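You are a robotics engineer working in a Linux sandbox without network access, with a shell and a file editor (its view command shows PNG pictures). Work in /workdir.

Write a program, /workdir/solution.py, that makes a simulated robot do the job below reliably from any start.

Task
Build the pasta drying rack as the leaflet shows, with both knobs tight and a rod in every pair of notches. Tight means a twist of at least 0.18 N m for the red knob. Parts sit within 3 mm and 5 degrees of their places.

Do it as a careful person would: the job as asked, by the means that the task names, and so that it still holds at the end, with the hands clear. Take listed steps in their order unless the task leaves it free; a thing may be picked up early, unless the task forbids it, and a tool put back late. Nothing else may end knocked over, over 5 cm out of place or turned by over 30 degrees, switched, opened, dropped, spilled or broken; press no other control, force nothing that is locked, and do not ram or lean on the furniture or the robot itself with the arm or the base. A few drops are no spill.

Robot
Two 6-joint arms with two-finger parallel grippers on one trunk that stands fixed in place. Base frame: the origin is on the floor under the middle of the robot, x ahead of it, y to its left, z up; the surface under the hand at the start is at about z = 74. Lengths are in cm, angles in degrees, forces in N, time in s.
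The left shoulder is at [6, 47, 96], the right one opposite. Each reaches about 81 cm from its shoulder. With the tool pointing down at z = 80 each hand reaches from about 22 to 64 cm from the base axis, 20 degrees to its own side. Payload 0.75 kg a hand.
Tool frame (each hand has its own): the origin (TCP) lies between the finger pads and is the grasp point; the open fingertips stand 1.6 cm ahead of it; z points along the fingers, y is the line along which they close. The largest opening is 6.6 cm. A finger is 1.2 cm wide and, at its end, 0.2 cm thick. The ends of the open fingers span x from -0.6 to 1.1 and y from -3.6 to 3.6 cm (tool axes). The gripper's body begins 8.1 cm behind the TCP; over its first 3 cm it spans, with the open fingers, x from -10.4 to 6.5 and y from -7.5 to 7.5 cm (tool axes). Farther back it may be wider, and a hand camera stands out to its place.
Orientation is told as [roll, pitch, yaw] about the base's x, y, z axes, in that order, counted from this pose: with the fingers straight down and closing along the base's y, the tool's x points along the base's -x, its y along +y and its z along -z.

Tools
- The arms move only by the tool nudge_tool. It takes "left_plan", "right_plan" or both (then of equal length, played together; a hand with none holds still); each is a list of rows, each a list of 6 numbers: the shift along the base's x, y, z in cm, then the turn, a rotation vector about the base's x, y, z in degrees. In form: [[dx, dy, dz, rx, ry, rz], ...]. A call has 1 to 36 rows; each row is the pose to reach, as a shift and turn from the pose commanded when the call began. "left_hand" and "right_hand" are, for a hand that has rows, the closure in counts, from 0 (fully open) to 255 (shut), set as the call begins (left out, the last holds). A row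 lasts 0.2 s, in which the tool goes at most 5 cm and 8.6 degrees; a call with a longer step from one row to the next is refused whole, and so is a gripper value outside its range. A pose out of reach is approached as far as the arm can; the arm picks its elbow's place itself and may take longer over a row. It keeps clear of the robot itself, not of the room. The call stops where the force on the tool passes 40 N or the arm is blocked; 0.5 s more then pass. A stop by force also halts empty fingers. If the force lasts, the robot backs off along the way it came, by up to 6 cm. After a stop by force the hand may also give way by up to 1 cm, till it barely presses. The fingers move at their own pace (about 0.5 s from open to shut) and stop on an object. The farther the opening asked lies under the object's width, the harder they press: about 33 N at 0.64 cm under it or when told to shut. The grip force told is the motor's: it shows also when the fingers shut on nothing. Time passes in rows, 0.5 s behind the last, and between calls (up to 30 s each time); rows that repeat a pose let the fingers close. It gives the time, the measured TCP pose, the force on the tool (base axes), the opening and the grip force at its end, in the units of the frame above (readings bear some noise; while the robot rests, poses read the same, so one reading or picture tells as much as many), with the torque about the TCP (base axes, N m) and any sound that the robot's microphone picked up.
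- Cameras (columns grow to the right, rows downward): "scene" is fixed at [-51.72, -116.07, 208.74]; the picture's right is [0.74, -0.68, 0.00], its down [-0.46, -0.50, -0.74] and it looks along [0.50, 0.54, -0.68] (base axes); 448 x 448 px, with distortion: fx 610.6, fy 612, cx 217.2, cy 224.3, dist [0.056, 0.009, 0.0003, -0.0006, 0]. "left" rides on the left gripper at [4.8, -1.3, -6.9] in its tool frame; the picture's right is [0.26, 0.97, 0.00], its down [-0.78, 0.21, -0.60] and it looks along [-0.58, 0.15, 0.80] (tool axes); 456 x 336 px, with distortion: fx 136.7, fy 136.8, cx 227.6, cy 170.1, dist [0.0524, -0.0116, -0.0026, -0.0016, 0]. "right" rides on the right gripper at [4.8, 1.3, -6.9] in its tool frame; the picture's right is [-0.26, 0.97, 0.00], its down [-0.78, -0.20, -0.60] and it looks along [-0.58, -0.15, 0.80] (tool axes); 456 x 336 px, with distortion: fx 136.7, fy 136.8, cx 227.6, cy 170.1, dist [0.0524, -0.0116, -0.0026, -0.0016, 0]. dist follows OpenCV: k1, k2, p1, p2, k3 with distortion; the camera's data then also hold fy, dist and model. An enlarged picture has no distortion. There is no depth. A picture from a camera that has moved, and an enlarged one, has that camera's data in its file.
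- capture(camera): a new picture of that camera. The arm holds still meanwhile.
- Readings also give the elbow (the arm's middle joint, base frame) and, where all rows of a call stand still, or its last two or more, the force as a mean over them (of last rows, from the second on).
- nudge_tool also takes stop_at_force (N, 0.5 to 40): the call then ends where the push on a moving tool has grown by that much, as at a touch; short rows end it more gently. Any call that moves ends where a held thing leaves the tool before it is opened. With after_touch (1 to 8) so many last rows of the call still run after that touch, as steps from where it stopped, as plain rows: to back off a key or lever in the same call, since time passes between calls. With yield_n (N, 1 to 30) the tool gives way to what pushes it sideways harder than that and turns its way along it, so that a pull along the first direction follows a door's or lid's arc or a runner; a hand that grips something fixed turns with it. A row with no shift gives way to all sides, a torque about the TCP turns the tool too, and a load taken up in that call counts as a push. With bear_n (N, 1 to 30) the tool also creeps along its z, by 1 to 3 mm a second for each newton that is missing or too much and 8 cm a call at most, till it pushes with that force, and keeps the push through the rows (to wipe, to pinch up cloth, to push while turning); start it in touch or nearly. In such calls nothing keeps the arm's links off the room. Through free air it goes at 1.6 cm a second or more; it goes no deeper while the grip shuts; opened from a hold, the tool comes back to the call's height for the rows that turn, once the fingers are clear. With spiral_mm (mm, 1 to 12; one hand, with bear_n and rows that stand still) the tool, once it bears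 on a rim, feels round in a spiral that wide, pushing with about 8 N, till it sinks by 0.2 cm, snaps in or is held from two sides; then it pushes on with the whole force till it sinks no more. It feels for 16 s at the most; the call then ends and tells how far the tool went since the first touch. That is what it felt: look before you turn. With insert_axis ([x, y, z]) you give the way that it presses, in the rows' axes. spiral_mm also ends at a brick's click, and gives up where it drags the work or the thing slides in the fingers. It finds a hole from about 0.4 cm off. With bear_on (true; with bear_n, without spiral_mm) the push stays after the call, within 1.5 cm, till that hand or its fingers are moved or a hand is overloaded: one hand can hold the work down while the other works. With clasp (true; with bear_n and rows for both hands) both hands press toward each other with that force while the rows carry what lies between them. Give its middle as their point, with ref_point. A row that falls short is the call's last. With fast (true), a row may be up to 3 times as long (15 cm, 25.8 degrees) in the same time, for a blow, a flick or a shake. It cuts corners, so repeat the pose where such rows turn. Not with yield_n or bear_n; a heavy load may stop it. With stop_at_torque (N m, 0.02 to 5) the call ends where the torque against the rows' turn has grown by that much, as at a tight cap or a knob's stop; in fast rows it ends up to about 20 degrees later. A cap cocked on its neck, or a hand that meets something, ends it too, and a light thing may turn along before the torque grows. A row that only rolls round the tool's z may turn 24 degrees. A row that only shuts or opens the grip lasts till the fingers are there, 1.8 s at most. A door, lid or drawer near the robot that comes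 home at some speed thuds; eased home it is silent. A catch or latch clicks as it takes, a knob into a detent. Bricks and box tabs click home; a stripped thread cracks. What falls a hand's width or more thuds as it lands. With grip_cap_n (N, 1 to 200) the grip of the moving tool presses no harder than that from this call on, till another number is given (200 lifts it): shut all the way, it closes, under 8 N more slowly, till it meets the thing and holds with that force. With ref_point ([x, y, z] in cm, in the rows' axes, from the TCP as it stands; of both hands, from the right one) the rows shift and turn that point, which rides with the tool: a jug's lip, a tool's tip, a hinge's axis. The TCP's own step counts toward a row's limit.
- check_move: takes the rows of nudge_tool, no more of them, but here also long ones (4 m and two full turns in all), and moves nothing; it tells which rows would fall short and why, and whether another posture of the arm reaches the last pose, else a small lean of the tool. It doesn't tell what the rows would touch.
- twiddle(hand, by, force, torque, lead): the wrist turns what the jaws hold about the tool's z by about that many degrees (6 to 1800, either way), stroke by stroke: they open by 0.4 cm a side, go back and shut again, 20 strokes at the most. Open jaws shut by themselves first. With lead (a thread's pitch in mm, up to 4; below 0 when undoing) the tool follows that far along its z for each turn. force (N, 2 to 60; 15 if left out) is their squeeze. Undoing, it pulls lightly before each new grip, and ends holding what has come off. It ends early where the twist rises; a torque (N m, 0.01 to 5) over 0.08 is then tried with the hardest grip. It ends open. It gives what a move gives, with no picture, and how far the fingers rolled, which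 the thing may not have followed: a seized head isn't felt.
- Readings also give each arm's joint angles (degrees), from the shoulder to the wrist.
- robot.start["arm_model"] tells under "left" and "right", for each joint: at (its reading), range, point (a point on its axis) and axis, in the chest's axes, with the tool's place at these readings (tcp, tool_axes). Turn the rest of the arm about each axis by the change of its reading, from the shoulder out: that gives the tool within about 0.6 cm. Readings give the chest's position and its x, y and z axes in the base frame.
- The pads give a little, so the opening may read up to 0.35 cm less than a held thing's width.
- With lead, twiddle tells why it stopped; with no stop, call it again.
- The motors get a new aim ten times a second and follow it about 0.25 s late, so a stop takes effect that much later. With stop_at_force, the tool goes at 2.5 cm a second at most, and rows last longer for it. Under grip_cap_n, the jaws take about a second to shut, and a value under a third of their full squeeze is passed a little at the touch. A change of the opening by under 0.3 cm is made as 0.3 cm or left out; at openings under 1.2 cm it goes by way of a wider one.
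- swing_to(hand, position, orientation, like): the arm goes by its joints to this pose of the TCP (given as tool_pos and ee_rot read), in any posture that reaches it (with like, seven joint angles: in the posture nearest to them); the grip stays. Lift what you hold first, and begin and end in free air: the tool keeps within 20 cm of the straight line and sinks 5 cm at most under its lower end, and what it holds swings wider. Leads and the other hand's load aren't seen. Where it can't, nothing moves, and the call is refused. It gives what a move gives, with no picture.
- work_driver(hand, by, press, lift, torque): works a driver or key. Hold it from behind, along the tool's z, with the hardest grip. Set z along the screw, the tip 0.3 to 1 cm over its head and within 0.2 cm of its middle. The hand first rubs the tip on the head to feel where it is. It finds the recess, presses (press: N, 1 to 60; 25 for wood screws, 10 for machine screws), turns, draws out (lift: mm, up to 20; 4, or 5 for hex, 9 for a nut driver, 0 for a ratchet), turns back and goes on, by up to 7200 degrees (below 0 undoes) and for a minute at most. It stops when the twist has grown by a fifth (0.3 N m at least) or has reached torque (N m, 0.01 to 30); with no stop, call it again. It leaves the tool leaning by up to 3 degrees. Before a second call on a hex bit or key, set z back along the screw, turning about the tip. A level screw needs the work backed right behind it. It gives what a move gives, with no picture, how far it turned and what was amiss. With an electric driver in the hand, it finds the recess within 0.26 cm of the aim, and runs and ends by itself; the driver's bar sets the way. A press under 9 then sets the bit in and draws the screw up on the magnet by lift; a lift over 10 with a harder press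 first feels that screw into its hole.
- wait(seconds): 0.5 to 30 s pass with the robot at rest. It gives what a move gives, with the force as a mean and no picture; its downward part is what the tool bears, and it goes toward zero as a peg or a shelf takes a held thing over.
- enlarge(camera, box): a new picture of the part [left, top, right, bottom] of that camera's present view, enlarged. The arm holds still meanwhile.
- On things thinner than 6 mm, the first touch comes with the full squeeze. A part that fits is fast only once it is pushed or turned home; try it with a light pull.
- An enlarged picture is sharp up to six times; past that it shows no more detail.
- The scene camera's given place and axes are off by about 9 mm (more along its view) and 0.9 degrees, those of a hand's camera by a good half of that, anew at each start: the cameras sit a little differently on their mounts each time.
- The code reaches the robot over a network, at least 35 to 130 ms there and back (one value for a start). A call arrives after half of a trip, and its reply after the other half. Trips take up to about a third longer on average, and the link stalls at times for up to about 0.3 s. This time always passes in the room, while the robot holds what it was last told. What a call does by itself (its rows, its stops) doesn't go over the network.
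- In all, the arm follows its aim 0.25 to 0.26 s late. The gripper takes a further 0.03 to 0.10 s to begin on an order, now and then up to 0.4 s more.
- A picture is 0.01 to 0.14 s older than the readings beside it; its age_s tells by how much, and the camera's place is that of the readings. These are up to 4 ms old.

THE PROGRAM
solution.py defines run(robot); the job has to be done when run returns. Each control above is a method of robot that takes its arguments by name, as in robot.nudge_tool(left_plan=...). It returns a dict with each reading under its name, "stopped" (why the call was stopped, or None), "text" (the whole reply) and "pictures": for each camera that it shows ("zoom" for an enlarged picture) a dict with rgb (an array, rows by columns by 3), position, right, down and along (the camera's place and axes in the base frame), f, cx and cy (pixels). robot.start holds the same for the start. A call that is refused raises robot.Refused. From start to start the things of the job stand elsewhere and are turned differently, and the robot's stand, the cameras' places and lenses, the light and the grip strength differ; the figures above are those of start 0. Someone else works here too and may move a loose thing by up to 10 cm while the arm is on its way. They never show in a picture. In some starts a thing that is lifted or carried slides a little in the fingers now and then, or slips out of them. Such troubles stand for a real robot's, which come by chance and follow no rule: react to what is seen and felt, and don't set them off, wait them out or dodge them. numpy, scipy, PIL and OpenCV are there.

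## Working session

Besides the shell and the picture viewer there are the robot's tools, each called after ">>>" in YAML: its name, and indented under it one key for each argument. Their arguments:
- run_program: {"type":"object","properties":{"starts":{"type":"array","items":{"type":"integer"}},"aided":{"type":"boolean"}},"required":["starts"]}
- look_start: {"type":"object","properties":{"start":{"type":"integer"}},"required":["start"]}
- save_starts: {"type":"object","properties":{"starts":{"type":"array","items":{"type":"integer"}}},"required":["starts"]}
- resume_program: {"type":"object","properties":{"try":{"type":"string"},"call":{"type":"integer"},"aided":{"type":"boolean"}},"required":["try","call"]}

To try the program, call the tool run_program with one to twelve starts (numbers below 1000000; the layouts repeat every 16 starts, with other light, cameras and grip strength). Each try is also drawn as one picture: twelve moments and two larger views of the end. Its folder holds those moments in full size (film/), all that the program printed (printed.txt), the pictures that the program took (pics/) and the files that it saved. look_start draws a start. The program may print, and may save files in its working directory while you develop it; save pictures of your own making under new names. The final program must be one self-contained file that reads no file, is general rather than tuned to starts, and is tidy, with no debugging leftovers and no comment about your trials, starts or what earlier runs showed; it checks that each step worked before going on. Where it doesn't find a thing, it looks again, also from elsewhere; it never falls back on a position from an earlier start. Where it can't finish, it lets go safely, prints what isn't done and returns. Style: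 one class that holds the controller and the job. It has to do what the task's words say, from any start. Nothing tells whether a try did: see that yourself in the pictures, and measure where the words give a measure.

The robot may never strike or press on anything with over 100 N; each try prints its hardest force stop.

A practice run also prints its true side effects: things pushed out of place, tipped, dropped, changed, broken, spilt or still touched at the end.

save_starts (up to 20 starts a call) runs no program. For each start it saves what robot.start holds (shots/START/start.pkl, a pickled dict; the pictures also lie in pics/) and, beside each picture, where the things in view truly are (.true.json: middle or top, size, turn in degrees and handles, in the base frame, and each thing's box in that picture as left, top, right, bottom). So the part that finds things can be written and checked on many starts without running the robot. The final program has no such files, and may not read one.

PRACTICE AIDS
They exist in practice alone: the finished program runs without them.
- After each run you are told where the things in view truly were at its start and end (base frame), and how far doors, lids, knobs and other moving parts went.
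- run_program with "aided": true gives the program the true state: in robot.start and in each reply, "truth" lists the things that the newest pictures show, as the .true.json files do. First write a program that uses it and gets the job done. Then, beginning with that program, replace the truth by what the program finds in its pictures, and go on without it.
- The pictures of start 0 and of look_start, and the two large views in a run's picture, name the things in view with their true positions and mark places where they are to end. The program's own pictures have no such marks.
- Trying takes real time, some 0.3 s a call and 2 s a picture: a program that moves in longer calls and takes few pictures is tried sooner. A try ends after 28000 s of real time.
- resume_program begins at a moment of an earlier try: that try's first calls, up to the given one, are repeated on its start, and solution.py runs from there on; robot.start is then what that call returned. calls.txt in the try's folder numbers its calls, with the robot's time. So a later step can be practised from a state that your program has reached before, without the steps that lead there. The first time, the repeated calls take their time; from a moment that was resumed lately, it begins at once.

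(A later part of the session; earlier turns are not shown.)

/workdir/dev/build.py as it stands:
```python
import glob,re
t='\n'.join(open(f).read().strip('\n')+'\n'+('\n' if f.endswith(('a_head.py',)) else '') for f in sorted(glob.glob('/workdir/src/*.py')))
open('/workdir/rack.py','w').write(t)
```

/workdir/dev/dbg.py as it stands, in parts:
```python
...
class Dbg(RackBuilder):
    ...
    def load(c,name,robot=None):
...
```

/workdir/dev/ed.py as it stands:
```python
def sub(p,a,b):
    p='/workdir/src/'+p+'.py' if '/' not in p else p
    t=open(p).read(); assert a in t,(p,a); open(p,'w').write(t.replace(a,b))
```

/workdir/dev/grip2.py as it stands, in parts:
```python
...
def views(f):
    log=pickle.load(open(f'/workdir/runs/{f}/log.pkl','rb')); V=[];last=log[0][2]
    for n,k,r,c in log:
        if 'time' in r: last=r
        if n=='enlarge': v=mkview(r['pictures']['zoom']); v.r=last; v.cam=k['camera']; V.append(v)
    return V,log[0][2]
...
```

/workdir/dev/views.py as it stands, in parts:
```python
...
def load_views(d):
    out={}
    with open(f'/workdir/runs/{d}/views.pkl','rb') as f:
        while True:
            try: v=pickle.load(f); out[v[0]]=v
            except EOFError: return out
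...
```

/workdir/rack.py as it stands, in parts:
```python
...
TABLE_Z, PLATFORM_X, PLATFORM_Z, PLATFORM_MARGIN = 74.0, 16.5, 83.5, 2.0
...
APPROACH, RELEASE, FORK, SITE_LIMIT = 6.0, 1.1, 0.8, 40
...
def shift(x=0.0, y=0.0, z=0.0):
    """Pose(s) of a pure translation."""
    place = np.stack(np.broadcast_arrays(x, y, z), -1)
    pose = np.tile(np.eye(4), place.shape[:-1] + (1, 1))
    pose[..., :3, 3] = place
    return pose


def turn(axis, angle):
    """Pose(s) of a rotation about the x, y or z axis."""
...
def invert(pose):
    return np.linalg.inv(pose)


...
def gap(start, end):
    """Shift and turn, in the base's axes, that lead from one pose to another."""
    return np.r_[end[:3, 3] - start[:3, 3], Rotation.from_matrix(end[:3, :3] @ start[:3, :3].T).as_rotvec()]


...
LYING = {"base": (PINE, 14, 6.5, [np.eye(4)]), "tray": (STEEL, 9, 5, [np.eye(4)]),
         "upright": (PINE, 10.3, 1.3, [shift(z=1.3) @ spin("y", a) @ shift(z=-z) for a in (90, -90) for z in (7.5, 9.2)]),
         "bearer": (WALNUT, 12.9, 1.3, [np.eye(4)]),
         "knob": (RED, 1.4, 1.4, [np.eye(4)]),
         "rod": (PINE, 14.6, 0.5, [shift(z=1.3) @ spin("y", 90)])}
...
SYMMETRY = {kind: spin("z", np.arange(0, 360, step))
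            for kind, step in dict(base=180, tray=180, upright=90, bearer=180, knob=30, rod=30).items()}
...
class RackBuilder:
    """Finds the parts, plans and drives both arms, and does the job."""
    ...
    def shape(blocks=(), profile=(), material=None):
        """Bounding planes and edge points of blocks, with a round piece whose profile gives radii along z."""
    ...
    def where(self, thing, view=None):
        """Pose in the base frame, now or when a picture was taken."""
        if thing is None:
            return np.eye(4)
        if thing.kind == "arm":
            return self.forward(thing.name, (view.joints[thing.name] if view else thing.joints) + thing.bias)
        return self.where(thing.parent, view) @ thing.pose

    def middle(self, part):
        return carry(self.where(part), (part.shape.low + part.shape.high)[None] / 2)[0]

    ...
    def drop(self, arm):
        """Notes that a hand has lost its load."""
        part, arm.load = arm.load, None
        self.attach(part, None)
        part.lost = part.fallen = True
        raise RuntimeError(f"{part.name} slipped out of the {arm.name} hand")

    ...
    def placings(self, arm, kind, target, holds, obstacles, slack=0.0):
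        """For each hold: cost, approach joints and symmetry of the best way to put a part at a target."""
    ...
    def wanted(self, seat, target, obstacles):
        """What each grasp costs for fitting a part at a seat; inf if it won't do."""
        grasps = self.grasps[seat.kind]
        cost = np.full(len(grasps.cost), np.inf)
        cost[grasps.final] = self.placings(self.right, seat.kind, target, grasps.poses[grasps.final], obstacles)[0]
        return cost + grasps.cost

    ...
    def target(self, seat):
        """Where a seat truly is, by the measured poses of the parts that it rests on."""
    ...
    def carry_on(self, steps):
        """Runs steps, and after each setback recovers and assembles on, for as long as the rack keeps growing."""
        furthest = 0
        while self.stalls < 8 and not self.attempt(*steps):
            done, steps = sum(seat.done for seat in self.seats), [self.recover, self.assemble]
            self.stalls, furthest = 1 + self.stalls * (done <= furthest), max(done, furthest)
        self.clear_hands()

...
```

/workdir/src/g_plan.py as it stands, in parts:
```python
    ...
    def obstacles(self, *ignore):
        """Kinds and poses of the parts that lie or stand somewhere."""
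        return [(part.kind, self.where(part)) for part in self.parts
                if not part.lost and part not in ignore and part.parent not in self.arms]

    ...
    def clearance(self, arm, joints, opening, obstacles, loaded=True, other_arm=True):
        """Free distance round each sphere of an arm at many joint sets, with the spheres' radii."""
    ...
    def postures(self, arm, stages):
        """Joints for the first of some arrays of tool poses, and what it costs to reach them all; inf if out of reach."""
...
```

```bash
cd /workdir; grep -nE "FILL|GRASP|LAY|SLID|SETBACK|gripped|SLIP|TRAY" runs/053_start62/log.txt | head -24 | cut -c1-150; sed -n 188,198p runs/053_start62/log.txt | cut -c1-170; cat src/j_site.py
```

```text
118:[23 32s] GRASP right upright 1 17
129:[31 41s]  gripped 2.52
132:[33 42s] LAY right upright 1 [ 29.5 -74.5  75.3]
139:[40 50s] GRASP right bearer 1 1
148:[46 59s]  gripped 2.52
151:[48 60s] LAY right bearer 1 [ 40.  -68.5  74. ]
158:[55 70s] SLIDE [ 46.   -18.    74.     0.     0.   124.27]
159:[55 70s] GRASP right base 1 4
168:[61 78s]  gripped 0.57
183:[76 93s] SLID [-0.51  0.93 -0.   -0.   -0.    0.43]
185:[76 93s] FILL tray
186:[76 93s] GRASP right tray 1 1
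195:[82 101s]  gripped 0.24
198:[84 102s] SETBACK RuntimeError("tray 1 can't be fitted as it is held") ['assemble', 'fill', 'fit_part']
253:[105 125s] FILL tray
254:[105 125s] SETBACK RuntimeError("tray 1 can't be fitted as it is held") ['assemble', 'fill', 'fit_part']
308:[127 151s] LAY right tray 1 [ 46.  -53.5  74. ]
317:[135 163s] FILL tray
318:[135 163s] GRASP right tray 1 4
327:[141 173s]  gripped 0.24
331:[144 180s] SLIP
355:[157 195s] TRAY [ 0.13 -0.   -0.07  0.16 -0.07 -0.54] h [-0.06 -0.08 -0.06 -0.09]
356:[157 195s] TRAY [ 0.13 -0.   -0.07  0.16 -0.07 -0.54] h [-0.06 -0.08 -0.06 -0.09]
357:[157 195s] FILLED tray 1 0.18 [-0.07  0.11 -0.07 -0.04  0.17 -0.54]
[77 96s]  settled True [ 0.07 -0.02 -0.02 -0.09  0.12 -0.03]
[78 96s]   v 29 tray 1 OK q=0.87/0.54 n=342 d [ 0.09  0.12 -0.11 -0.08 -0.17 -0.05]
[79 98s]  drive right 3 1.3s  at [ 52.43 -55.84  78.55] miss [-0.05  0.06  0.06 -0.12  0.11 -0.11] q [ 0.11 -0.12  0.09 -0.17  0.11  0.32] F [1.1, 0.1, 3.7] o 2.55
[79 98s]  settled True [-0.06  0.05  0.06 -0.12  0.11 -0.11]
[80 98s]   v 30 tray 1 OK q=0.82/0.50 n=242 d [ 0.06  0.02 -0.04 -0.04 -0.04  0.  ]
[81 100s]  drive right 2 1.8s  at [ 52.28 -55.77  75.97] miss [ 0.13  0.02  0.13  0.28 -0.15  0.04] q [-0.08 -0.03 -0.28  0.39  0.21 -0.36] F [-0.5, 0.1, 4.2] o 2.55
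[81 100s]  settled True [ 0.13  0.02  0.13  0.28 -0.15  0.04]
[82 101s]  gripped 0.24
[83 102s]  drive right 5 1.4s  at [ 52.29 -55.69  81.66] miss [ 0.02 -0.03  0.34 -0.16 -0.54  0.09] q [-0.   -0.62  0.38 -0.07 -0.33 -0.05] F [1.3, 0.3, -6.6] o 0.24
[84 102s]   v 31 tray 1 OK q=0.71/0.50 n=92 d [ 0.17 -0.01  0.66  3.08 -4.16 -0.78]
[84 102s] SETBACK RuntimeError("tray 1 can't be fitted as it is held") ['assemble', 'fill', 'fit_part']
    # ------------------------------------------------------------------ the rack's site

    def rack_seats(self):
        """The places of the parts on the base, in the leaflet's order, and the seats that each rests on."""
        def seat(kind, pose, *on):
            return SimpleNamespace(kind=kind, pose=pose, on=on or [ground], part=None, done=False, aim_off=np.zeros(3))

        ground, top = SimpleNamespace(pose=np.eye(4), part=self.base), BASE_TOP + POST_LENGTH
        uprights = [seat("upright", shift(x, 0, BASE_TOP)) for x in (SOCKET_X, -SOCKET_X)]
        bearers = [seat("bearer", post.pose @ shift(z=POST_LENGTH) @ spin("z", 90), post) for post in uprights]
        knobs = [seat("knob", bearer.pose @ shift(z=BEARER_TOP), bearer) for bearer in bearers]
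        rods = [seat("rod", shift(0, side * y, top + NOTCH_FLOOR + ROD_RADIUS) @ spin("y", 90), *bearers)
                for y in NOTCHES[::-1] for side in (1, -1)]  # side by side in turn, or their weight would tilt the uprights
        return [seat("tray", shift(z=BASE_TOP)), *uprights, *bearers, *knobs, *rods]

    def rack_obstacles(self, site, kind):
        """The base at a site, and what stands on it by the time that a kind is fetched."""
        order = list(PART_COUNTS)
        return self.walled([("base", site)] + [(seat.kind, site @ seat.pose) for seat in self.seats
                                               if order.index(seat.kind) <= order.index(kind) and seat.kind != "rod"])

    def wanted(self, seat, target, obstacles):
        """What each grasp costs for fitting a part at a seat; inf if it won't do."""
        grasps = self.grasps[seat.kind]
        cost = np.full(len(grasps.cost), np.inf)
        cost[grasps.final] = self.placings(self.right, seat.kind, target, grasps.poses[grasps.final], obstacles)[0]
        return cost + grasps.cost

    def site_cost(self, site):
        """How awkward it is for the right arm to build the rack with the base at a site."""
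        hulls = [("base", site)] + [(seat.kind, site @ seat.pose) for seat in self.seats]
        return sum(self.wanted(seat, hulls[i + 1][1], hulls[:min(i + 1, 8)]).min()
                   for i, seat in enumerate(self.seats) if not seat.done and (seat.kind != "rod" or abs(seat.pose[1, 3]) > 11))

    @staticmethod
    def between(start, sites, shares):
        """Poses on the table at shares of the way from a start to one or more sites."""
        shares = np.reshape(shares, (-1,) + (1,) * (sites.ndim - 2))
        x, y = [start[i, 3] + shares * (sites[..., i, 3] - start[i, 3]) for i in (0, 1)]
        angle = np.arctan2(sites[..., :2, 0] @ start[:2, 1], sites[..., :2, 0] @ start[:2, 0])
        return shift(x, y, TABLE_Z) @ turn("z", np.arctan2(start[1, 0], start[0, 0]) + shares * angle)

    def in_the_way(self, sites):
        """The loose parts, and for each of them the sites that the base can't slide to past it."""
        rim = np.array([(x, y, 1) for x in np.linspace(-14, 14, 13) for y in np.linspace(-6.5, 6.5, 6)])
        points = carry(self.between(self.where(self.base), sites, np.linspace(0, 1, 9)), rim)
        loose = [part for part in self.parts[1:] if not part.lost and not part.seat and part.parent not in self.arms]
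        gaps = [self.to_hull(part.kind, self.where(part), points) for part in loose]
        gaps = np.array(gaps + [self.lookup(layer, points) for layer in (self.to_rest, self.to_leaflet, self.distances(~self.table))]).min(-1)
        blocked = (gaps.min(1) < np.minimum(gaps[:, 0] - 0.4, 2)) | (gaps[:, -1] < 2.5)
        return loose, blocked[:-3], blocked[-3:].any(0)

    def to_park(self, site):
        """The parts that lie in the base's way, or that could not be taken once the rack stands at a site."""
        loose, blocked, _ = self.in_the_way(site[None])
        return [part for part, blocks in zip(loose, blocked[:, 0]) if blocks or part.kind != "rod" and not np.isfinite(
            self.pickings(self.right, part.kind, self.where(part), self.rack_obstacles(site, part.kind))).any()]

    def choose_site(self):
        """A place for the base where the right hand can stand straight over both studs."""
        start = self.where(self.base)
        x, y, angle = np.mgrid[26:54:2, -56:0:2, -60:61:12].reshape(3, -1)
        sites = shift(x, y, TABLE_Z) @ turn("z", np.arctan2(start[1, 0], start[0, 0]) + np.radians(angle))
        sockets = carry(sites, np.array([(SOCKET_X, 0, 0), (-SOCKET_X, 0, 0)]))
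        distance = np.linalg.norm((sockets - SHOULDER["right"])[..., :2], axis=-1)
        keep = (distance.max(1) < 51.5) & (distance.min(1) > 28)
        sites, effort = sites[keep], (np.hypot(x - start[0, 3], y - start[1, 3]) / 8 + np.abs(angle) / 25)[keep]
        loose, blocked, barred = self.in_the_way(sites)
        rough = effort + np.array([2.5 + 10 * (part.kind == "rod") for part in loose]) @ blocked + 1000 * barred
        for _ in range(12):
            choices = []
            while len(choices) < 5 and rough.min() < 1000:
                site, cost = sites[rough.argmin()], rough.min() - 2.5 * blocked[:, rough.argmin()].sum()
                rough[np.linalg.norm((sites - site) * (10, 10, 10, 1), axis=(1, 2)) < 3.2] = 1000
                choices.append((cost + self.site_cost(site) + 2.5 * len(self.to_park(site)), site))
            for cost, site in sorted(choices, key=lambda choice: choice[0]):
                if cost < np.inf and self.can_clear(site):
                    return site
        raise RuntimeError("there is no room for the rack within reach")

    def can_clear(self, site):
        """Reserves the base's way to a site, and tries out in thought whether all parts in it can be laid aside."""
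        self.reserved = self.under([("base", pose) for pose in self.between(self.where(self.base), site, np.linspace(0, 1, 9))], 0.5)
        parts = self.to_park(site)
        poses = [part.pose for part in parts]
        try:
            for part in parts:
                arm, index = self.parking_grasp(part)
                place = self.parking_place(arm, part, self.grasps[part.kind].poses[index], site)
                if not place:
                    return False
                part.pose = place[0]
            return True
        finally:
            for part, pose in zip(parts, poses):
                part.pose = pose

    def parking_grasp(self, part):
        costs = np.array([self.pickings(arm, part.kind, self.where(part), self.obstacles(part)) for arm in self.arms])
        hand, index = np.unravel_index(np.argmin(costs + [[0], [20]]), costs.shape)
        return self.arms[hand], index

    def park(self, part, site):
        arm, index = self.parking_grasp(part)
        if self.pickings(arm, part.kind, self.where(part), self.obstacles(part))[index] == np.inf:
            self.shove(part)
        self.pick(arm, part, index)
        self.lay_aside(arm, site)

    def slide_base(self, site):
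        """Pinches a rail or a socket's wall and slides the base toward a site, as far as one grasp allows."""
        base, start, obstacles = self.base, self.where(self.base), self.obstacles(self.base)
        for share in (1, 0.7, 0.4):
            way = self.between(start, site, np.linspace(0, share, 4))
            costs = np.array([np.max([self.pickings(arm, "base", pose, obstacles) for pose in way], 0) for arm in self.arms])
            if np.isfinite(costs).any():
                break
        else:
            raise RuntimeError("the base is out of reach")
        hand, index = np.unravel_index(costs.argmin(), costs.shape)
        arm = self.arms[hand]
        self.withdraw(self.other(arm))
        self.close_on(arm, base, index)
        level, way = self.where(arm), gap(start, way[-1])
        count = int(max(np.linalg.norm(way[:2]) / 4, abs(way[5]) / 0.18)) + 1

        def flat(pose, step):
            return advance(pose, step * (1, 1, 0, 0, 0, 1))

        for goal in self.between(start, site, share * np.r_[np.linspace(0, 1, count + 1)[1:], 1]):
            before = flat(level, gap(level, self.where(arm)))
            self.glide(arm, flat(base.pose, gap(base.pose, goal)) @ invert(base.pose) @ before, 0.35, free=False)
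            base.pose = flat(level, gap(level, self.where(arm))) @ invert(before) @ base.pose
            self.loosen(base, (0.2, 0.2, 0.02), (0.1, 0.1, 5), shift(*before[:3, 3]))
            if arm.opening < 0.25 or not self.measure(self.photograph(arm), base):
                break
        self.glide(arm, self.where(arm), free=False)
        self.release(arm)
        self.put(base, None, self.between(base.pose, base.pose, 0)[0], (0.8, 0.8, 0.01), (0.03, 0.03, 3))
        if not self.measure(self.look_over(self.middle(base), 20, arms=[arm]), base):
            self.mislay(base, "is not where it was slid")

    def prepare_site(self):
        """Step 1: clears a site in the right arm's reach and slides the base there."""
        for _ in range(4):
            here = self.where(self.base)
            if self.site_cost(here) < SITE_LIMIT and not self.to_park(here):
                self.reserved = self.covered([self.base], 0.5)
                return
            for arm in self.arms:
                if arm.load:
                    self.lay_aside(arm, here)
            site = here if self.site_cost(here) < SITE_LIMIT and self.can_clear(here) else self.choose_site()
            for part in self.to_park(site):
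                self.park(part, site)
            if site is not here:
                self.slide_base(site)
        raise RuntimeError("the base could not be brought within reach")
```

```bash
cd /workdir/dev; cat ../src/g_plan.py | sed -n 1,112p; cat > /tmp/t.py <<'E'
from dbg import *
os.chdir('/workdir/runs/053_start62'); b=Dbg.load('set84.pkl'); b.logf=open('/dev/null','w')
seat=b.seats[0]; arm=b.right; part=arm.load
print('wanted',b.wanted(seat,b.target(seat),b.obstacles()),arm.grasp)
for hold in (invert(part.pose),b.grasps['tray'].poses[arm.grasp]):
    poses=b.target(seat)@SYMMETRY['tray']@hold
    st=[shift(z=4)@poses,poses,poses@shift(z=-APPROACH)]
    j,c=b.postures(arm,st); print(c,np.degrees(j[1]))
    for k in range(3): print(b.clearance(arm,j[k],2.0,b.obstacles(),False,False) )
E
PYTHONPATH=.:$PYTHONPATH python3 /tmp/t.py
```

```text
    # ------------------------------------------------------------------ keeping clear, and paths

    @staticmethod
    def hand_spheres(arm, opening):
        """Rows of x, y, z and radius that cover the gripper, in the tool's frame."""
        fingers = [(1.25, (0.05, 0.55), 0.1, 0.25), (0.5, (-0.2, 0.65), 0.28, 0.38), (-0.6, (-0.45, 0.7), 0.58, 0.55),
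                   (-2.0, (-0.8, 0.7), 1.0, 0.85), (-3.7, (-1.3, 0.9), 1.4, 1.2), (-5.7, (-2.0, 1.6), 1.6, 1.6)]
        side = 1.5 if arm.name == "right" else -1.5
        return np.array([(x, s * (opening / 2 + y), z, r) for z, xs, y, r in fingers for x in xs for s in (-1, 1)]
                        + [(x, y, -9.8, 1.8) for x in (-1.8, 0.8) for y in (-6.1, -3.1, 0, 3.1, 6.1)]
                        + [(5.5, side, -8.6, 1.5), (3.3, side, -9.0, 1.2), (-8.2, 0, -11.5, 3.4), (-5, 0, -12.5, 2.6),
                           (-0.7, 0, -12.5, 3.8), (0, 0, -16.5, 3.8), (0, 0, -20, 4.0)])

    def body(self, arm, joints, opening, loaded=True):
        """Centres and radii of spheres that cover an arm, and what it holds, at many joint sets."""
        spheres = self.hand_spheres(arm, opening)
        if loaded and arm.load:
            low, high, rounding = HULLS[arm.load.kind]
            radius = rounding + np.min(np.subtract(high, low)) * 0.65 + 0.2
            axes = [np.linspace(a, b, 2 + int((b - a) / 2.4)) if b - a > 3 else [(a + b) / 2] for a, b in zip(low, high)]
            points = carry(arm.load.pose, np.stack(np.meshgrid(*axes), -1).reshape(-1, 3))
            spheres = np.vstack([spheres, np.c_[points, np.full(len(points), radius)]])
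        links = self.links(arm.name, joints)
        along = np.arange(5, 31, 5.0)[:, None]
        points = [carry(links[6], spheres[:, :3]), carry(links[3], along * (-1, 0, 0)), carry(links[1], along[2:] * (0, 0, 1))]
        return np.concatenate(points, -2), np.r_[spheres[:, 3], np.full(10, 4.2)]

    @staticmethod
    def lookup(layer, points):
        """Values of a table map under points."""
        rows = np.clip((points[..., 0] - MAP_X[0, 0]) / CELL + 0.5, 0, layer.shape[0] - 1).astype(int)
        columns = np.clip((points[..., 1] - MAP_Y[0, 0]) / CELL + 0.5, 0, layer.shape[1] - 1).astype(int)
        return layer[rows, columns]

    @staticmethod
    def to_hull(kind, pose, points):
        low, high, rounding = HULLS[kind]
        points = (points - pose[:3, 3]) @ pose[:3, :3]
        return np.linalg.norm(points - np.clip(points, low, high), axis=-1) - rounding

    def obstacles(self, *ignore):
        """Kinds and poses of the parts that lie or stand somewhere."""
        return [(part.kind, self.where(part)) for part in self.parts
                if not part.lost and part not in ignore and part.parent not in self.arms]

    @staticmethod
    def walled(obstacles):
        """The obstacles, with walls in place of the fitted bearers: a hand is hard to get out from under them."""
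        return obstacles + [(kind, shift(z=z) @ pose) for kind, pose in obstacles
                            if kind == "bearer" and pose[2, 3] > TABLE_Z + 15 for z in (-10, -5, 6)]

    def room(self, points, obstacles):
        """Distance of points from the table, the robot's platform and all that stands on the table."""
        x, height = points[..., 0], points[..., 2] - TABLE_Z
        free = np.minimum(height, np.hypot((x - PLATFORM_X).clip(0), (points[..., 2] - PLATFORM_Z).clip(0)) - PLATFORM_MARGIN)
        free = np.minimum(free, np.hypot(self.lookup(self.to_rest, points), np.maximum(height - 1.7, 0)))
        free = np.minimum(free, np.hypot(self.lookup(self.to_leaflet, points), np.maximum(height - 32, 0)))
        for kind, pose in obstacles:
            near = height < pose[2, 3] - TABLE_Z + 12 + 19 * abs(pose[2, 2]) * (kind in ("upright", "rod"))
            free[near] = np.minimum(free[near], self.to_hull(kind, pose, points[near]))
        return free

    def clearance(self, arm, joints, opening, obstacles, loaded=True, other_arm=True):
        """Free distance round each sphere of an arm at many joint sets, with the spheres' radii."""
        points, radii = self.body(arm, joints, opening, loaded)
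        free = self.room(points, obstacles)
        column = np.linalg.norm(points[..., :-10, :] - SHOULDER[arm.name] + (0, 0, 4), axis=-1) - 11
        free[..., :-10] = np.minimum(free[..., :-10], column)
        if other_arm:
            other = self.other(arm)
            low, high = points.min((0, 1)) - 10, points.max((0, 1)) + 10
            for centre, radius in zip(*self.body(other, other.joints + other.bias, other.opening)):
                if (centre > low).all() and (centre < high).all():
                    free = np.minimum(free, np.linalg.norm(points - centre, axis=-1) - radius)
        return free - radii, radii

    def other(self, arm):
        return self.left if arm is self.right else self.right

    def postures(self, arm, stages):
        """Joints for the first of some arrays of tool poses, and what it costs to reach them all; inf if out of reach."""
        choices = []
        for roll in (0, np.pi):
            joints = [self.inverse(arm.name, stages[0], roll)]
            joints += [self.inverse(arm.name, poses, joints[0][..., 3]) for poses in stages[1:]]
            joints = np.array(joints)
            room = np.minimum(joints - JOINT_LIMITS[0], JOINT_LIMITS[1] - joints).min(-1)
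            bend = joints[..., 2] - ELBOW_BEND
            cost = (4 * np.exp(-8 * room.clip(0)) + 30 * np.exp(-7 * bend.clip(0)) + 0.4 * np.abs(joints[..., 3])
                    + 3 * np.exp(-(joints[..., 4] / 0.3) ** 2) + 3 * np.abs(joints - joints[0])[..., 3])
            choices.append((joints, np.where((room > 0.05) & (bend > 0.3), cost, np.inf).max(0)))
        (joints, cost), (flipped, flipped_cost) = choices
        return np.where((cost <= flipped_cost)[:, None], joints, flipped), np.minimum(cost, flipped_cost)

    def rate(self, arm, stages, opening, obstacles, loaded=False, slack=0.0):
        """Like `postures`, with a cost for passing near things, and inf for overlapping them by more than `slack`."""
        joints, cost = self.postures(arm, stages)
        opening = np.broadcast_to(opening, cost.shape)
        for width in np.unique(opening):
            for stage in joints[:2]:
                index = np.flatnonzero(np.isfinite(cost) & (opening == width))
                if len(index):
                    free, radii = self.clearance(arm, stage[index], width, obstacles, loaded, False)
                    cost[index] += np.where((free / radii).min(1) > -slack, np.exp(-4 * free.clip(0) / (radii + 0.2)).sum(1), np.inf)
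        return joints, cost

    @staticmethod
    def segment(start, end):
        """Joint sets from one to another. The forearm doesn't roll while the wrist is straight, as poses can't tell it."""
        joints = np.linspace(start, end, 3 + int(np.linalg.norm((end - start) * JOINT_LEVERS) / 2.2))
        share = np.r_[0, np.cumsum(ramp(np.abs(joints[1:, 4] + joints[:-1, 4]), 0.4, 1.0) + 1e-3)]
        joints[:, 3] = start[3] + (end[3] - start[3]) * share / share[-1]
wanted [1.94 0.8  1.76 1.94 0.8  1.76 5.93 4.77 5.72 5.93 4.77 5.72  inf  inf  inf  inf  inf  inf  inf  inf  inf  inf  inf  inf] 1
[0.29 0.1 ] [[ 34.93  48.08  68.34  -5.54  60.26 -87.97]
 [ 39.71  35.9   92.29   6.19  54.99  90.51]]
(array([[ 4.04,  3.91,  4.08,  3.95,  4.65,  4.5 ,  4.72,  4.57,  5.57,  5.38,  5.66,  5.48,  6.66,  6.42,  6.79,  6.55, 10.88,  7.7 ,  9.8 ,  7.88, 11.07, 12.11,  9.07, 12.42,  8.53, 10.87, 13.2 , 15.87, 15.8 ,  6.87,
         9.2 , 11.87, 14.2 , 16.02, 11.03, 12.26, 15.6 , 14.73, 10.87, 10.87, 11.  , 14.8 , 18.93, 23.51, 25.4 , 25.04, 25.26, 14.76, 17.78, 21.17, 24.82],
       [ 4.04,  3.91,  4.08,  3.95,  4.65,  4.5 ,  4.72,  4.57,  5.57,  5.38,  5.66,  5.48,  6.66,  6.42,  6.79,  6.55, 10.88,  7.7 , 11.06,  7.88, 12.42, 12.11, 12.72, 12.42, 16.52, 16.35, 16.16, 15.98, 15.8 , 16.74,
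        16.56, 16.38, 16.2 , 16.02, 15.8 , 16.31, 15.71, 17.78, 16.94, 19.87, 19.33, 22.6 , 24.18, 24.65, 25.68, 27.22, 29.19, 17.32, 20.99, 24.77, 28.72]]), array([0.25, 0.25, 0.25, 0.25, 0.38, 0.38, 0.38, 0.38, 0.55, 0.55, 0.55, 0.55, 0.85, 0.85, 0.85, 0.85, 1.2 , 1.2 , 1.2 , 1.2 , 1.6 , 1.6 , 1.6 , 1.6 , 1.8 , 1.8 , 1.8 , 1.8 , 1.8 , 1.8 , 1.8 , 1.8 , 1.8 , 1.8 , 1.5 ,
       1.2 , 3.4 , 2.6 , 3.8 , 3.8 , 4.  , 4.2 , 4.2 , 4.2 , 4.2 , 4.2 , 4.2 , 4.2 , 4.2 , 4.2 , 4.2 ]))
(array([[ 0.04, -0.09,  0.08, -0.05,  0.65,  0.5 ,  0.72,  0.57,  1.57,  1.38,  1.66,  1.48,  2.66,  2.42,  2.79,  2.55,  4.01,  3.7 ,  4.19,  3.88,  5.55,  5.21,  5.85,  5.52,  8.53, 10.87, 12.16, 11.98, 11.8 ,  6.87,
         9.2 , 11.87, 12.2 , 12.02, 11.03, 12.26, 11.71, 13.78, 10.87, 10.87, 11.  , 14.47, 18.53, 22.72, 23.78, 23.59, 24.01, 13.96, 16.79, 20.05, 23.58],
       [ 0.04, -0.09,  0.08, -0.05,  0.65,  0.5 ,  0.72,  0.57,  1.57,  1.38,  1.66,  1.48,  2.66,  2.42,  2.79,  2.55,  4.01,  3.7 ,  4.19,  3.88,  5.55,  5.21,  5.85,  5.52, 12.52, 12.35, 12.16, 11.98, 11.8 , 12.74,
        12.56, 12.38, 12.2 , 12.02, 11.8 , 12.31, 11.71, 13.78, 12.94, 16.98, 19.33, 22.02, 21.97, 22.57, 23.79, 25.56, 27.78, 16.51, 19.92, 23.53, 27.33]]), array([0.25, 0.25, 0.25, 0.25, 0.38, 0.38, 0.38, 0.38, 0.55, 0.55, 0.55, 0.55, 0.85, 0.85, 0.85, 0.85, 1.2 , 1.2 , 1.2 , 1.2 , 1.6 , 1.6 , 1.6 , 1.6 , 1.8 , 1.8 , 1.8 , 1.8 , 1.8 , 1.8 , 1.8 , 1.8 , 1.8 , 1.8 , 1.5 ,
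       1.2 , 3.4 , 2.6 , 3.8 , 3.8 , 4.  , 4.2 , 4.2 , 4.2 , 4.2 , 4.2 , 4.2 , 4.2 , 4.2 , 4.2 , 4.2 ]))
(array([[ 6.01,  5.88,  6.05,  5.92,  6.62,  6.46,  6.69,  6.54,  7.54,  7.35,  7.63,  7.45, 11.52, 11.29, 11.15, 11.42, 11.8 , 12.56, 10.47, 12.75, 11.73, 14.08,  9.73, 13.73,  8.87, 11.53, 13.87, 16.53, 17.77,  7.53,
         9.87, 12.53, 14.87, 17.46, 11.63, 12.93, 16.27, 15.07, 11.53, 11.53, 11.67, 15.13, 19.58, 24.3 , 26.14, 25.79, 25.99, 15.25, 18.37, 21.84, 25.54],
       [ 6.01,  5.88,  6.05,  5.92,  6.62,  6.46,  6.69,  6.54,  7.54,  7.35,  7.63,  7.45, 11.52, 11.29, 11.65, 11.42, 12.85, 12.56, 13.03, 12.75, 14.39, 14.08, 14.69, 14.39, 18.49, 18.31, 18.13, 17.95, 15.87, 18.22,
        18.53, 18.35, 18.17, 17.53, 17.76, 18.28, 16.19, 18.46, 18.91, 19.2 , 18.67, 22.01, 25.54, 25.81, 26.61, 27.91, 29.65, 17.57, 21.32, 25.17, 29.17]]), array([0.25, 0.25, 0.25, 0.25, 0.38, 0.38, 0.38, 0.38, 0.55, 0.55, 0.55, 0.55, 0.85, 0.85, 0.85, 0.85, 1.2 , 1.2 , 1.2 , 1.2 , 1.6 , 1.6 , 1.6 , 1.6 , 1.8 , 1.8 , 1.8 , 1.8 , 1.8 , 1.8 , 1.8 , 1.8 , 1.8 , 1.8 , 1.5 ,
       1.2 , 3.4 , 2.6 , 3.8 , 3.8 , 4.  , 4.2 , 4.2 , 4.2 , 4.2 , 4.2 , 4.2 , 4.2 , 4.2 , 4.2 , 4.2 ]))
[0.34 0.03] [[ 33.24  50.24  63.13  -0.    66.63 -91.44]
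 [ 41.88  33.82  95.22  -0.    50.96  97.2 ]]
(array([[ 4.31,  4.31,  4.31,  4.31,  4.93,  4.93,  4.93,  4.93,  5.86,  5.86,  5.86,  5.86,  6.97,  6.96,  6.97,  6.96, 10.8 , 11.21,  9.47, 11.21, 10.4 , 12.81,  8.4 , 12.8 ,  7.2 ,  9.87, 12.53, 14.87, 16.71,  5.87,
         8.2 , 10.87, 13.53, 16.19, 10.42, 11.66, 14.27, 13.4 ,  9.87,  9.2 ,  9.  , 12.8 , 17.33, 21.89, 25.71, 24.87, 24.6 , 14.24, 17.18, 20.53, 24.16],
       [ 4.31,  4.31,  4.31,  4.31,  4.93,  4.93,  4.93,  4.93,  5.86,  5.86,  5.86,  5.86,  6.97,  6.96,  6.97,  6.96, 11.21, 11.21, 11.21, 11.21, 12.81, 12.81, 12.81, 12.81, 16.71, 16.71, 16.71, 16.71, 16.71, 15.88,
        16.71, 16.71, 16.71, 16.71, 15.81, 16.51, 16.81, 18.61, 17.41, 21.41, 21.33, 23.41, 23.66, 24.47, 25.8 , 27.6 , 29.79, 17.69, 21.49, 25.33, 29.31]]), array([0.25, 0.25, 0.25, 0.25, 0.38, 0.38, 0.38, 0.38, 0.55, 0.55, 0.55, 0.55, 0.85, 0.85, 0.85, 0.85, 1.2 , 1.2 , 1.2 , 1.2 , 1.6 , 1.6 , 1.6 , 1.6 , 1.8 , 1.8 , 1.8 , 1.8 , 1.8 , 1.8 , 1.8 , 1.8 , 1.8 , 1.8 , 1.5 ,
       1.2 , 3.4 , 2.6 , 3.8 , 3.8 , 4.  , 4.2 , 4.2 , 4.2 , 4.2 , 4.2 , 4.2 , 4.2 , 4.2 , 4.2 , 4.2 ]))
(array([[ 0.31,  0.31,  0.31,  0.31,  0.93,  0.93,  0.93,  0.93,  1.86,  1.86,  1.86,  1.86,  2.98,  2.96,  2.98,  2.96,  4.37,  4.31,  4.37,  4.31,  5.98,  5.91,  5.98,  5.91,  7.2 ,  9.87, 12.53, 12.71, 12.71,  5.87,
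         8.2 , 10.87, 12.71, 12.71, 10.42, 11.66, 12.81, 13.4 ,  9.87,  9.2 ,  9.  , 12.8 , 17.33, 21.45, 24.16, 23.49, 23.44, 13.47, 16.25, 19.48, 23.01],
       [ 0.31,  0.31,  0.31,  0.31,  0.93,  0.93,  0.93,  0.93,  1.86,  1.86,  1.86,  1.86,  2.98,  2.96,  2.98,  2.96,  4.37,  4.31,  4.37,  4.31,  5.98,  5.91,  5.98,  5.91, 12.71, 12.71, 12.71, 12.71, 12.71, 12.71,
        12.71, 12.71, 12.71, 12.71, 11.81, 12.51, 12.81, 14.61, 13.41, 17.41, 20.71, 21.  , 21.33, 22.3 , 23.85, 25.91, 28.37, 16.9 , 20.43, 24.08, 27.91]]), array([0.25, 0.25, 0.25, 0.25, 0.38, 0.38, 0.38, 0.38, 0.55, 0.55, 0.55, 0.55, 0.85, 0.85, 0.85, 0.85, 1.2 , 1.2 , 1.2 , 1.2 , 1.6 , 1.6 , 1.6 , 1.6 , 1.8 , 1.8 , 1.8 , 1.8 , 1.8 , 1.8 , 1.8 , 1.8 , 1.8 , 1.8 , 1.5 ,
       1.2 , 3.4 , 2.6 , 3.8 , 3.8 , 4.  , 4.2 , 4.2 , 4.2 , 4.2 , 4.2 , 4.2 , 4.2 , 4.2 , 4.2 , 4.2 ]))
(array([[ 6.31,  6.31,  6.31,  6.31,  6.93,  6.93,  6.93,  6.93,  7.86,  7.86,  7.86,  7.86, 11.15, 11.86, 10.15, 11.86, 10.8 , 13.21,  9.47, 13.21, 10.4 , 14.73,  8.4 , 12.8 ,  7.2 ,  9.87, 12.53, 14.87, 17.53,  5.87,
         8.2 , 10.87, 13.53, 16.19, 10.42, 11.66, 14.27, 13.4 ,  9.87,  9.2 ,  9.  , 13.13, 17.7 , 22.33, 26.46, 25.5 , 25.08, 14.56, 17.57, 20.97, 24.64],
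       [ 6.31,  6.31,  6.31,  6.31,  6.93,  6.93,  6.93,  6.93,  7.86,  7.86,  7.86,  7.86, 11.86, 11.86, 11.86, 11.86, 13.21, 13.21, 13.21, 13.21, 14.81, 14.81, 14.81, 14.81, 18.14, 18.71, 18.71, 18.71, 17.2 , 16.87,
        18.71, 18.71, 18.71, 18.71, 17.81, 18.51, 18.05, 20.  , 19.41, 21.53, 21.33, 24.23, 24.85, 25.54, 26.74, 28.37, 30.39, 18.02, 21.93, 25.86, 29.91]]), array([0.25, 0.25, 0.25, 0.25, 0.38, 0.38, 0.38, 0.38, 0.55, 0.55, 0.55, 0.55, 0.85, 0.85, 0.85, 0.85, 1.2 , 1.2 , 1.2 , 1.2 , 1.6 , 1.6 , 1.6 , 1.6 , 1.8 , 1.8 , 1.8 , 1.8 , 1.8 , 1.8 , 1.8 , 1.8 , 1.8 , 1.8 , 1.5 ,
       1.2 , 3.4 , 2.6 , 3.8 , 3.8 , 4.  , 4.2 , 4.2 , 4.2 , 4.2 , 4.2 , 4.2 , 4.2 , 4.2 , 4.2 , 4.2 ]))
```

```bash
cd /workdir/dev; cat ../src/f_motion.py | sed -n 1,161p; sed -n 112,200p ../src/g_plan.py
```

```text
    # ------------------------------------------------------------------ driving the arms

    def call(self, tool, **arguments):
        reply = getattr(self.robot, tool)(**arguments)
        if "time" in reply:
            self.note(reply)
        return reply

    def note(self, reply):
        """Takes in the readings; the coarse joint angles are refined by the tool's pose."""
        weights = np.diag([100, 100, 100, 700, 700, 700.0]) ** 2
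        for arm in self.arms:
            rotation = Rotation.from_euler("xyz", reply[f"{arm.name}_ee_rot"], degrees=True).as_rotvec()
            pose = to_pose(np.r_[reply[f"{arm.name}_tool_pos"], rotation]) @ TOOL_DOWN
            joints = np.radians(np.delete(reply[f"{arm.name}_joint angles"], 2)) * JOINT_SIGNS[arm.name]
            slope = self.joint_twists(arm.name, joints, pose)
            miss = to_twist(invert(self.forward(arm.name, joints)) @ pose)
            arm.joints = joints + np.linalg.solve(slope.T @ weights @ slope + 1e6 * np.eye(6), slope.T @ weights @ miss)
            arm.opening, arm.twist = reply[f"{arm.name}_opening"], -pose[:3, 2] @ reply[f"{arm.name}_moment"]
            arm.shape, arm.gripping = self.finger_shape(arm.opening), reply[f"{arm.name}_grip_force"] > 5

    def give(self, arm, joints, point, force):
        """How far the aim of the soft joints must lead for the tool to push with a force at one of its points."""
        frame = shift(*carry(self.forward(arm.name, joints), np.array([point]))[0])
        return self.joint_twists(arm.name, joints, frame)[:3].T @ force / JOINT_STIFFNESS

    def sag(self, arm, joints):
        return self.give(arm, joints, (0, 0, -12), (0, 0, 10)) * (0, 1.08, 0.8, 0, 0, 0)

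    def swing(self, arm, aim):
        """Goes to joint aims by the joints. Unlike rows this is absolute, and can pass a straight wrist."""
        pose = self.forward(arm.name, aim) @ TOOL_DOWN
        try:
            reply = self.call("swing_to", hand=arm.name, position=pose[:3, 3].tolist(),
                              orientation=Rotation.from_matrix(pose[:3, :3]).as_euler("xyz", degrees=True).tolist(),
                              like=np.insert(np.degrees(aim) * JOINT_SIGNS[arm.name], 2, 0).tolist())
        except self.robot.Refused:
            return False
        arm.aim = arm.joints if reply["stopped"] else aim
        return not reply["stopped"]

    def anchor(self, arm):
        """Makes the motors' aim known again, where the arm stands."""
        arm.aim, arm.lag, arm.trim = arm.joints + self.sag(arm, arm.joints), np.zeros(6), np.zeros(6)
        self.swing(arm, arm.aim.clip(*JOINT_LIMITS))

    def send(self, arm, aims, **options):
        """Sends joint aims as rows. Tells whether all were played."""
        poses = [self.forward(arm.name, arm.aim)]
        for before, aim in zip([arm.aim, *aims], aims):
            step = gap(poses[-1], self.forward(arm.name, aim))
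            limit = 8.2 if np.abs(aim - before)[:5].any() else 23.5
            count = int(max(np.linalg.norm(step[:3]) / 4.7, np.degrees(np.linalg.norm(step[3:])) / limit)) + 1
            poses += list(self.forward(arm.name, np.linspace(before, aim, count + 1)[1:]))
        for first in range(0, len(poses) - 1, 36):
            rows = np.array([gap(poses[first], pose) for pose in poses[first + 1:first + 37]])
            rows[:, 3:] = np.degrees(rows[:, 3:])
            reply = self.call("nudge_tool", **{f"{arm.name}_plan": rows.round(4).tolist()}, **options)
            if reply["stopped"] or "out of reach" in reply["text"]:
                self.anchor(arm)
                return False
        arm.aim = aims[-1]
        return True

    def play(self, arm, aims, **options):
        """Plays joint aims, and minds the loads. Tells whether all were played."""
        bends = np.array([arm.aim, *aims])[:, 4]
        straight = np.flatnonzero((np.abs(bends[1:]) < 0.2) | (bends[1:] * bends[:-1] < 0))
        if len(straight) and np.abs(bends - bends[0]).max() > 0.2:
            first, last = straight[0], straight[np.argmax(np.diff(straight, append=999) > 1)] + 1
            last = min(last, len(aims) - 1)
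            done = (self.send(arm, aims[:first] or [arm.aim], **options)
                    and (self.swing(arm, aims[last]) or self.send(arm, aims[first:last + 1]))
                    and (last + 1 == len(aims) or self.play(arm, aims[last + 1:])))
        else:
            done = self.send(arm, aims, **options)
        for each in self.arms:
            if each.load and each.opening < 0.1:
                self.drop(each)
        return done

    def drop(self, arm):
        """Notes that a hand has lost its load."""
        part, arm.load = arm.load, None
        self.attach(part, None)
        part.lost = part.fallen = True
        raise RuntimeError(f"{part.name} slipped out of the {arm.name} hand")

    def drive(self, arm, path, pace=1.0, free=True, **options):
        """Follows true joint waypoints, leading each joint by its sag and stiction. `free` means out of touch."""
        path = np.vstack([arm.joints, np.array(path) - arm.bias])
        path = np.where(np.ptp(path, axis=0) < SMALLEST_STEP, arm.joints, path)
        path = np.vstack([path[:1]] + [np.linspace(a, b, 4)[1:] for a, b in zip(path, path[1:])])
        poses = self.forward(arm.name, path)
        effort = np.r_[0, np.cumsum(np.max([np.linalg.norm(np.diff(poses[:, :3, 3], axis=0), axis=1) / 4.2,
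                                            np.linalg.norm(np.diff(poses[:, :3, :3], axis=0), axis=(1, 2)) / 0.19,
                                            np.abs(np.diff(path, axis=0)).max(1) / 0.17], 0) / pace + 1e-9)]
        steps = np.ones(int(effort[-1] + 1.6))
        steps[-1] = 0.4
        marks = np.cumsum(steps) / steps.sum() * effort[-1]
        aims, before, arm.lag = [], arm.joints, np.zeros(6)
        for joints in np.column_stack([np.interp(marks, effort, column) for column in path.T]):
            arm.lag = np.where(np.abs(joints - before) > 0.0003, np.sign(joints - before) * JOINT_STICTION, arm.lag)
            aims.append(joints + self.sag(arm, joints) + arm.lag + arm.trim)
            before = joints
        arrived = self.play(arm, aims, **options)
        if arrived and free:
            arm.trim = np.clip(arm.trim + before - arm.joints, -0.035, 0.035)
        walk = np.abs(np.diff(path, axis=0)).sum(0).clip(0, 1)
        self.cov[arm.slot, arm.slot] += np.diag(walk * np.radians(0.03) ** 2)
        return arrived

    def glide(self, arm, goal, pace=0.5, **options):
        """Moves the tool along a straight line to a true pose."""
        start, path = self.where(arm), [arm.joints + arm.bias]
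        step = gap(start, goal)
        for share in np.linspace(0, 1, 2 + int(np.linalg.norm(step[:3]) / 1.5 + 6 * np.linalg.norm(step[3:])))[1:]:
            pose, joints = advance(start, share * step), path[-1]
            for _ in range(3):
                slope = self.joint_twists(arm.name, joints, pose) * [[1], [1], [1], [15], [15], [15]]
                miss = to_twist(invert(self.forward(arm.name, joints)) @ pose) * [1, 1, 1, 15, 15, 15]
                joints = joints + np.linalg.solve(slope.T @ slope + 2 * np.eye(6), slope.T @ miss)
            path.append(joints)
        return self.drive(arm, path[1:], pace, **options)

    def raise_by(self, arm, height, pace=0.5, **options):
        return self.glide(arm, shift(z=height) @ self.where(arm), pace, **options)

    def settle(self, arm, goal, point=FINGERTIP, tolerance=(0.08, 0.08, 0.25), degrees=0.7, tries=4):
        """Brings a point of the tool within tolerance of where a goal pose puts it; by the wrist alone if that will do."""
        lever, tolerance = shift(*point), np.r_[tolerance, np.full(3, np.radians(degrees))]
        for attempt in range(tries + 1):
            joints, now = arm.joints + arm.bias, self.where(arm) @ lever
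            miss = gap(now, goal @ lever) / tolerance
            if np.abs(miss).max() < 1 or attempt == tries:
                return np.abs(miss).max() < 1
            slope = self.joint_twists(arm.name, joints, shift(*now[:3, 3]))[:, 3:] / tolerance[:, None]
            step = np.linalg.lstsq(slope, miss, rcond=0.02)[0]
            fine = np.abs(miss - slope @ step).max() < 0.9
            if not (self.drive(arm, [joints + np.r_[0, 0, 0, step]]) if fine else self.glide(arm, goal, 0.4)):
                return False

    @staticmethod
    def resting(arm):
        """The present aim without the lead for stiction, under which the joints would creep on."""
        lag, arm.lag = arm.lag, np.zeros(6)
        return arm.aim - lag

    def roll(self, arm, degrees, pace, **options):
        """Turns the last joint to an angle, by `pace` degrees a row."""
        aim, rows = self.resting(arm), 1 + int(abs(np.degrees(arm.aim[5]) - degrees) / pace)
        return self.play(arm, list(np.linspace(aim, np.r_[aim[:5], np.radians(degrees)], rows + 1)[1:]), **options)

    @staticmethod
    def counts(opening):
        return int(np.clip(round((MAX_OPENING - opening) * 255 / MAX_OPENING), 0, 255))

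    def set_fingers(self, arm, opening):
        """Opens the fingers to a width, or shuts them hard for 0."""
        self.play(arm, [self.resting(arm)], **{f"{arm.name}_hand": self.counts(opening)})

        joints[:, 3] = start[3] + (end[3] - start[3]) * share / share[-1]
        return joints[1:]

    def route(self, arm, goal, opening):
        """Joint waypoints to a goal that keep well clear of everything, or None."""
        start, obstacles = arm.joints + arm.bias, self.obstacles()

        def free(joints):
            return self.clearance(arm, joints, opening, obstacles)[0].min(1)

        def apart(a, b):
            return np.linalg.norm((a - b) * JOINT_LEVERS, axis=-1)

        ends = free(np.array([start, goal]))

        def needed(joints):
            near_ends = np.minimum(ends[0] + 0.06 * margin * apart(joints, start), ends[1] + 0.06 * margin * apart(joints, goal))
            return np.minimum(near_ends - 0.5, margin)

        def passable(a, b):
            joints = self.segment(a, b)
            return (free(joints) > needed(joints)).all()

        def exits(joints):
            x, y, z, back = self.random.normal((0, 0, 6, 6), (5, 5, 6, 4), (30, 4)).T
            return self.inverse(arm.name, shift(x, y, z) @ self.forward(arm.name, joints) @ shift(z=-back), joints[3])

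        def straightened(way):
            if len(way) == 1:
                return way[1:]
            far = next((i for i in range(len(way) - 1, 1, -1) if passable(way[0], way[i])), 1)
            return np.vstack([self.segment(way[0], way[far]), straightened(way[far:])])

        for scatter, margin in ((0.1, 3), (0.25, 2.5), (0.45, 2), (0.25, 1.2)):
            if passable(start, goal):
                return self.segment(start, goal)
            nodes = start + self.random.uniform(-0.3, 1.3, (240, 1)).clip(0, 1) * (goal - start)
            nodes[:, 1:3] += self.random.uniform(0, 1, (240, 1)) * (TUCKED - nodes[:, 1:3])
            nodes += scatter * self.random.normal(0, 1, (240, 6))
            nodes = np.vstack([nodes, exits(start), exits(goal)]).clip(*JOINT_LIMITS * 0.97)
            nodes = np.vstack([start, goal, nodes[(free(nodes) > needed(nodes) + 0.5) & (nodes[:, 2] > 0.5) & (np.abs(nodes[:, 4]) > 0.4)]])
            lengths, checked = (apart(nodes[:, None], nodes) + 4) ** 1.6, set()
            for _ in range(120):
                before = shortest_path(lengths, indices=1, return_predecessors=True)[1]
                if before[0] < 0:
                    break
                path = [0]
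                while path[-1] != 1:
                    path.append(before[path[-1]])
                for a, b in zip(path, path[1:]):
                    if (a, b) not in checked and not passable(nodes[a], nodes[b]):
                        lengths[a, b] = lengths[b, a] = 0
                        break
                    checked.add((a, b))
                else:
                    return straightened(nodes[path])
        return None

    def travel(self, arm, goal, opening=None):
        """Takes the arm to true joint angles round all obstacles, setting the fingers on the way."""
        options = {} if opening is None else {f"{arm.name}_hand": self.counts(opening)}
        for _ in range(4):
            path = self.route(arm, goal, max(arm.opening, opening or 0))
            if path is None:
                self.raise_by(arm, np.clip(84 - self.where(arm)[2, 3], 0, 3))
            elif self.drive(arm, path, **options) and np.abs(arm.joints + arm.bias - goal).max() < 0.5:
                return
        raise RuntimeError(f"the {arm.name} arm found no way")

    def go(self, arm, pose, opening=None):
        """Takes the tool to a pose, or to one above it if there is no room."""
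        joints, cost = self.postures(arm, [shift(z=np.arange(0, 16, 3)) @ pose])
        free = self.clearance(arm, joints[0], MAX_OPENING, self.obstacles(), other_arm=False)[0].min(1)
        self.travel(arm, joints[0, np.argmax(np.minimum(free, 3.5) - 99 * np.isinf(cost))], opening)

    def withdraw(self, arm):
        """Takes an arm out to its own side."""
        pose = upright_tool(33, 0.9 * SHOULDER[arm.name][1] - 8 * (arm is self.right), 104)
        if np.linalg.norm(gap(self.where(arm), pose)) > 2:
            self.go(arm, pose)
```

```bash
cd /workdir/dev; cat > /tmp/e.py <<'E'
from ed import sub
sub('k_job','''        cost, joints, symmetry = self.placings(arm, seat.kind, self.target(seat), invert(part.pose)[None], self.obstacles(), 0.2)
''','''        slack = 0.9 if seat.kind == "tray" else 0.2  # a fingertip may come to rest on a rail
        cost, joints, symmetry = self.placings(arm, seat.kind, self.target(seat), invert(part.pose)[None], self.obstacles(), slack)
''')
E
PYTHONPATH=.:$PYTHONPATH python3 /tmp/e.py; python3 build.py; cat > fuzz.py <<'E'
"""Runs the whole job on a mock with random setbacks, to find crashes in rarely used paths."""
from mock import *
from views import load_views
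from multiprocessing import Pool
class Fuzz(Mock):
    p=0.01
    def luck(s,k=1): return s.rng.random()<s.p*k
    def play(s,arm,aims,**o):
        super().play(arm,aims,**o); arm.twist=np.float64(0.1*s.rng.random()); s.last['right_grip_force']=0
        if arm.load and s.luck(0.5): arm.opening=0; s.drop(arm)
        if 'stop_at_torque' in o: return s.rng.random()<0.4
        return not s.luck(3)
    def close_on(s,arm,part,index): s.grip=s.grasps[part.kind].width[index]*(not s.luck(5)); Dbg.close_on(s,arm,part,index)
    def photograph(s,arm,points=None):
        s.npic+=1; s.n+=1; r=s.R[1+s.npic%10]
        return SimpleNamespace(arm=arm,image=r[2].astype(np.float32),green=r[3],focal=r[4],centre=r[5],joints={a.name:a.joints for a in s.arms},size=np.array(r[2].shape[1::-1]),id=0)
    def seen(s): return False if s.luck() else None if s.luck() else True
    def measure(s,v,t): return s.seen()
    def follow(s,v,m): return [s.seen() for _ in m]
    def rating(s,part,views):
        RackBuilder.rating(s,part,views[:1]); return 0.0 if s.luck(5) else 0.7
    def spots(s,layer,a,c):
        for _ in RackBuilder.spots(layer,a,c): break
        for p in s.parts:
            if p.lost and LYING[p.kind][1]==a and not s.luck(10): yield s.home[p.name]
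    def map_rest(s,layers):
        keep=s.to_rest; super().map_rest(layers); s.to_rest=keep
    def engaged(s,seat): Dbg.engaged(s,seat); return not s.luck(20)
    def start_thread(s,seat): return Dbg.start_thread(s,seat)
    def tighten(s,seat):
        seat.part.pose=seat.part.pose@shift(z=-0.5*(gap(s.target(seat),s.where(seat.part))[2]>0.2)); RackBuilder.tighten(s,seat)
    def misfit(s,seat): return super().misfit(seat)+s.luck(2)*3
def one(a):
    d,seed=a; os.chdir('/workdir/runs/'+d); b=Fuzz.load('stock.pkl'); b.logf=open(f'/tmp/fuzz{seed}.txt','w'); b.R=load_views('054_start60'); b.rng=np.random.default_rng(seed); b.nset=9
    b.robot=SimpleNamespace(Refused=KeyboardInterrupt); b.p=(0.004,0.01,0.02)[seed%3]; t=time.time()
    b.home={}
    for p in b.parts:
        W=b.where(p); ax=W[:3,2 if p.kind in('rod','upright') else 0]; b.home[p.name]=shift(*b.middle(p)[:2],TABLE_Z)@turn('z',np.arctan2(ax[1],ax[0]))
    try: b.carry_on([b.assemble]); r='ok'
    except Exception: r=traceback.format_exc()[-700:]
    L=[l.split('SETBACK ')[1].split(') [')[0] for l in open(f'/tmp/fuzz{seed}.txt') if 'SETBACK' in l]
    print(d,seed,r,sum(x.done for x in b.seats),len(L),[l for l in L if not l.startswith('RuntimeError')],f'{time.time()-t:.0f}s',flush=True)
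if __name__=='__main__':
    a=int(sys.argv[1])
    with Pool(4) as p: p.map(one,[(f'053_start{59+i%12}',i) for i in range(a,int(sys.argv[2]))],1)
E
nproc; timeout 560 python3 fuzz.py 0 12 2>&1 | cut -c1-220 | tail -50
```

```text
2
053_start59 0 ok 15 2 [] 66s
053_start62 3 ok 15 2 [] 71s
053_start61 2 ok 4 11 [] 112s
053_start60 1 ok 15 9 [] 138s
053_start65 6 ok 15 0 [] 64s
053_start63 4 ok 12 14 [] 161s
053_start67 8 ok 1 9 [] 75s
053_start64 5 ok 15 14 [] 183s
053_start66 7 ok 15 7 [] 117s
053_start68 9 ok 15 0 [] 53s
053_start69 10 ok 15 8 [] 69s
053_start70 11 ok 14 19 [] 96s
```

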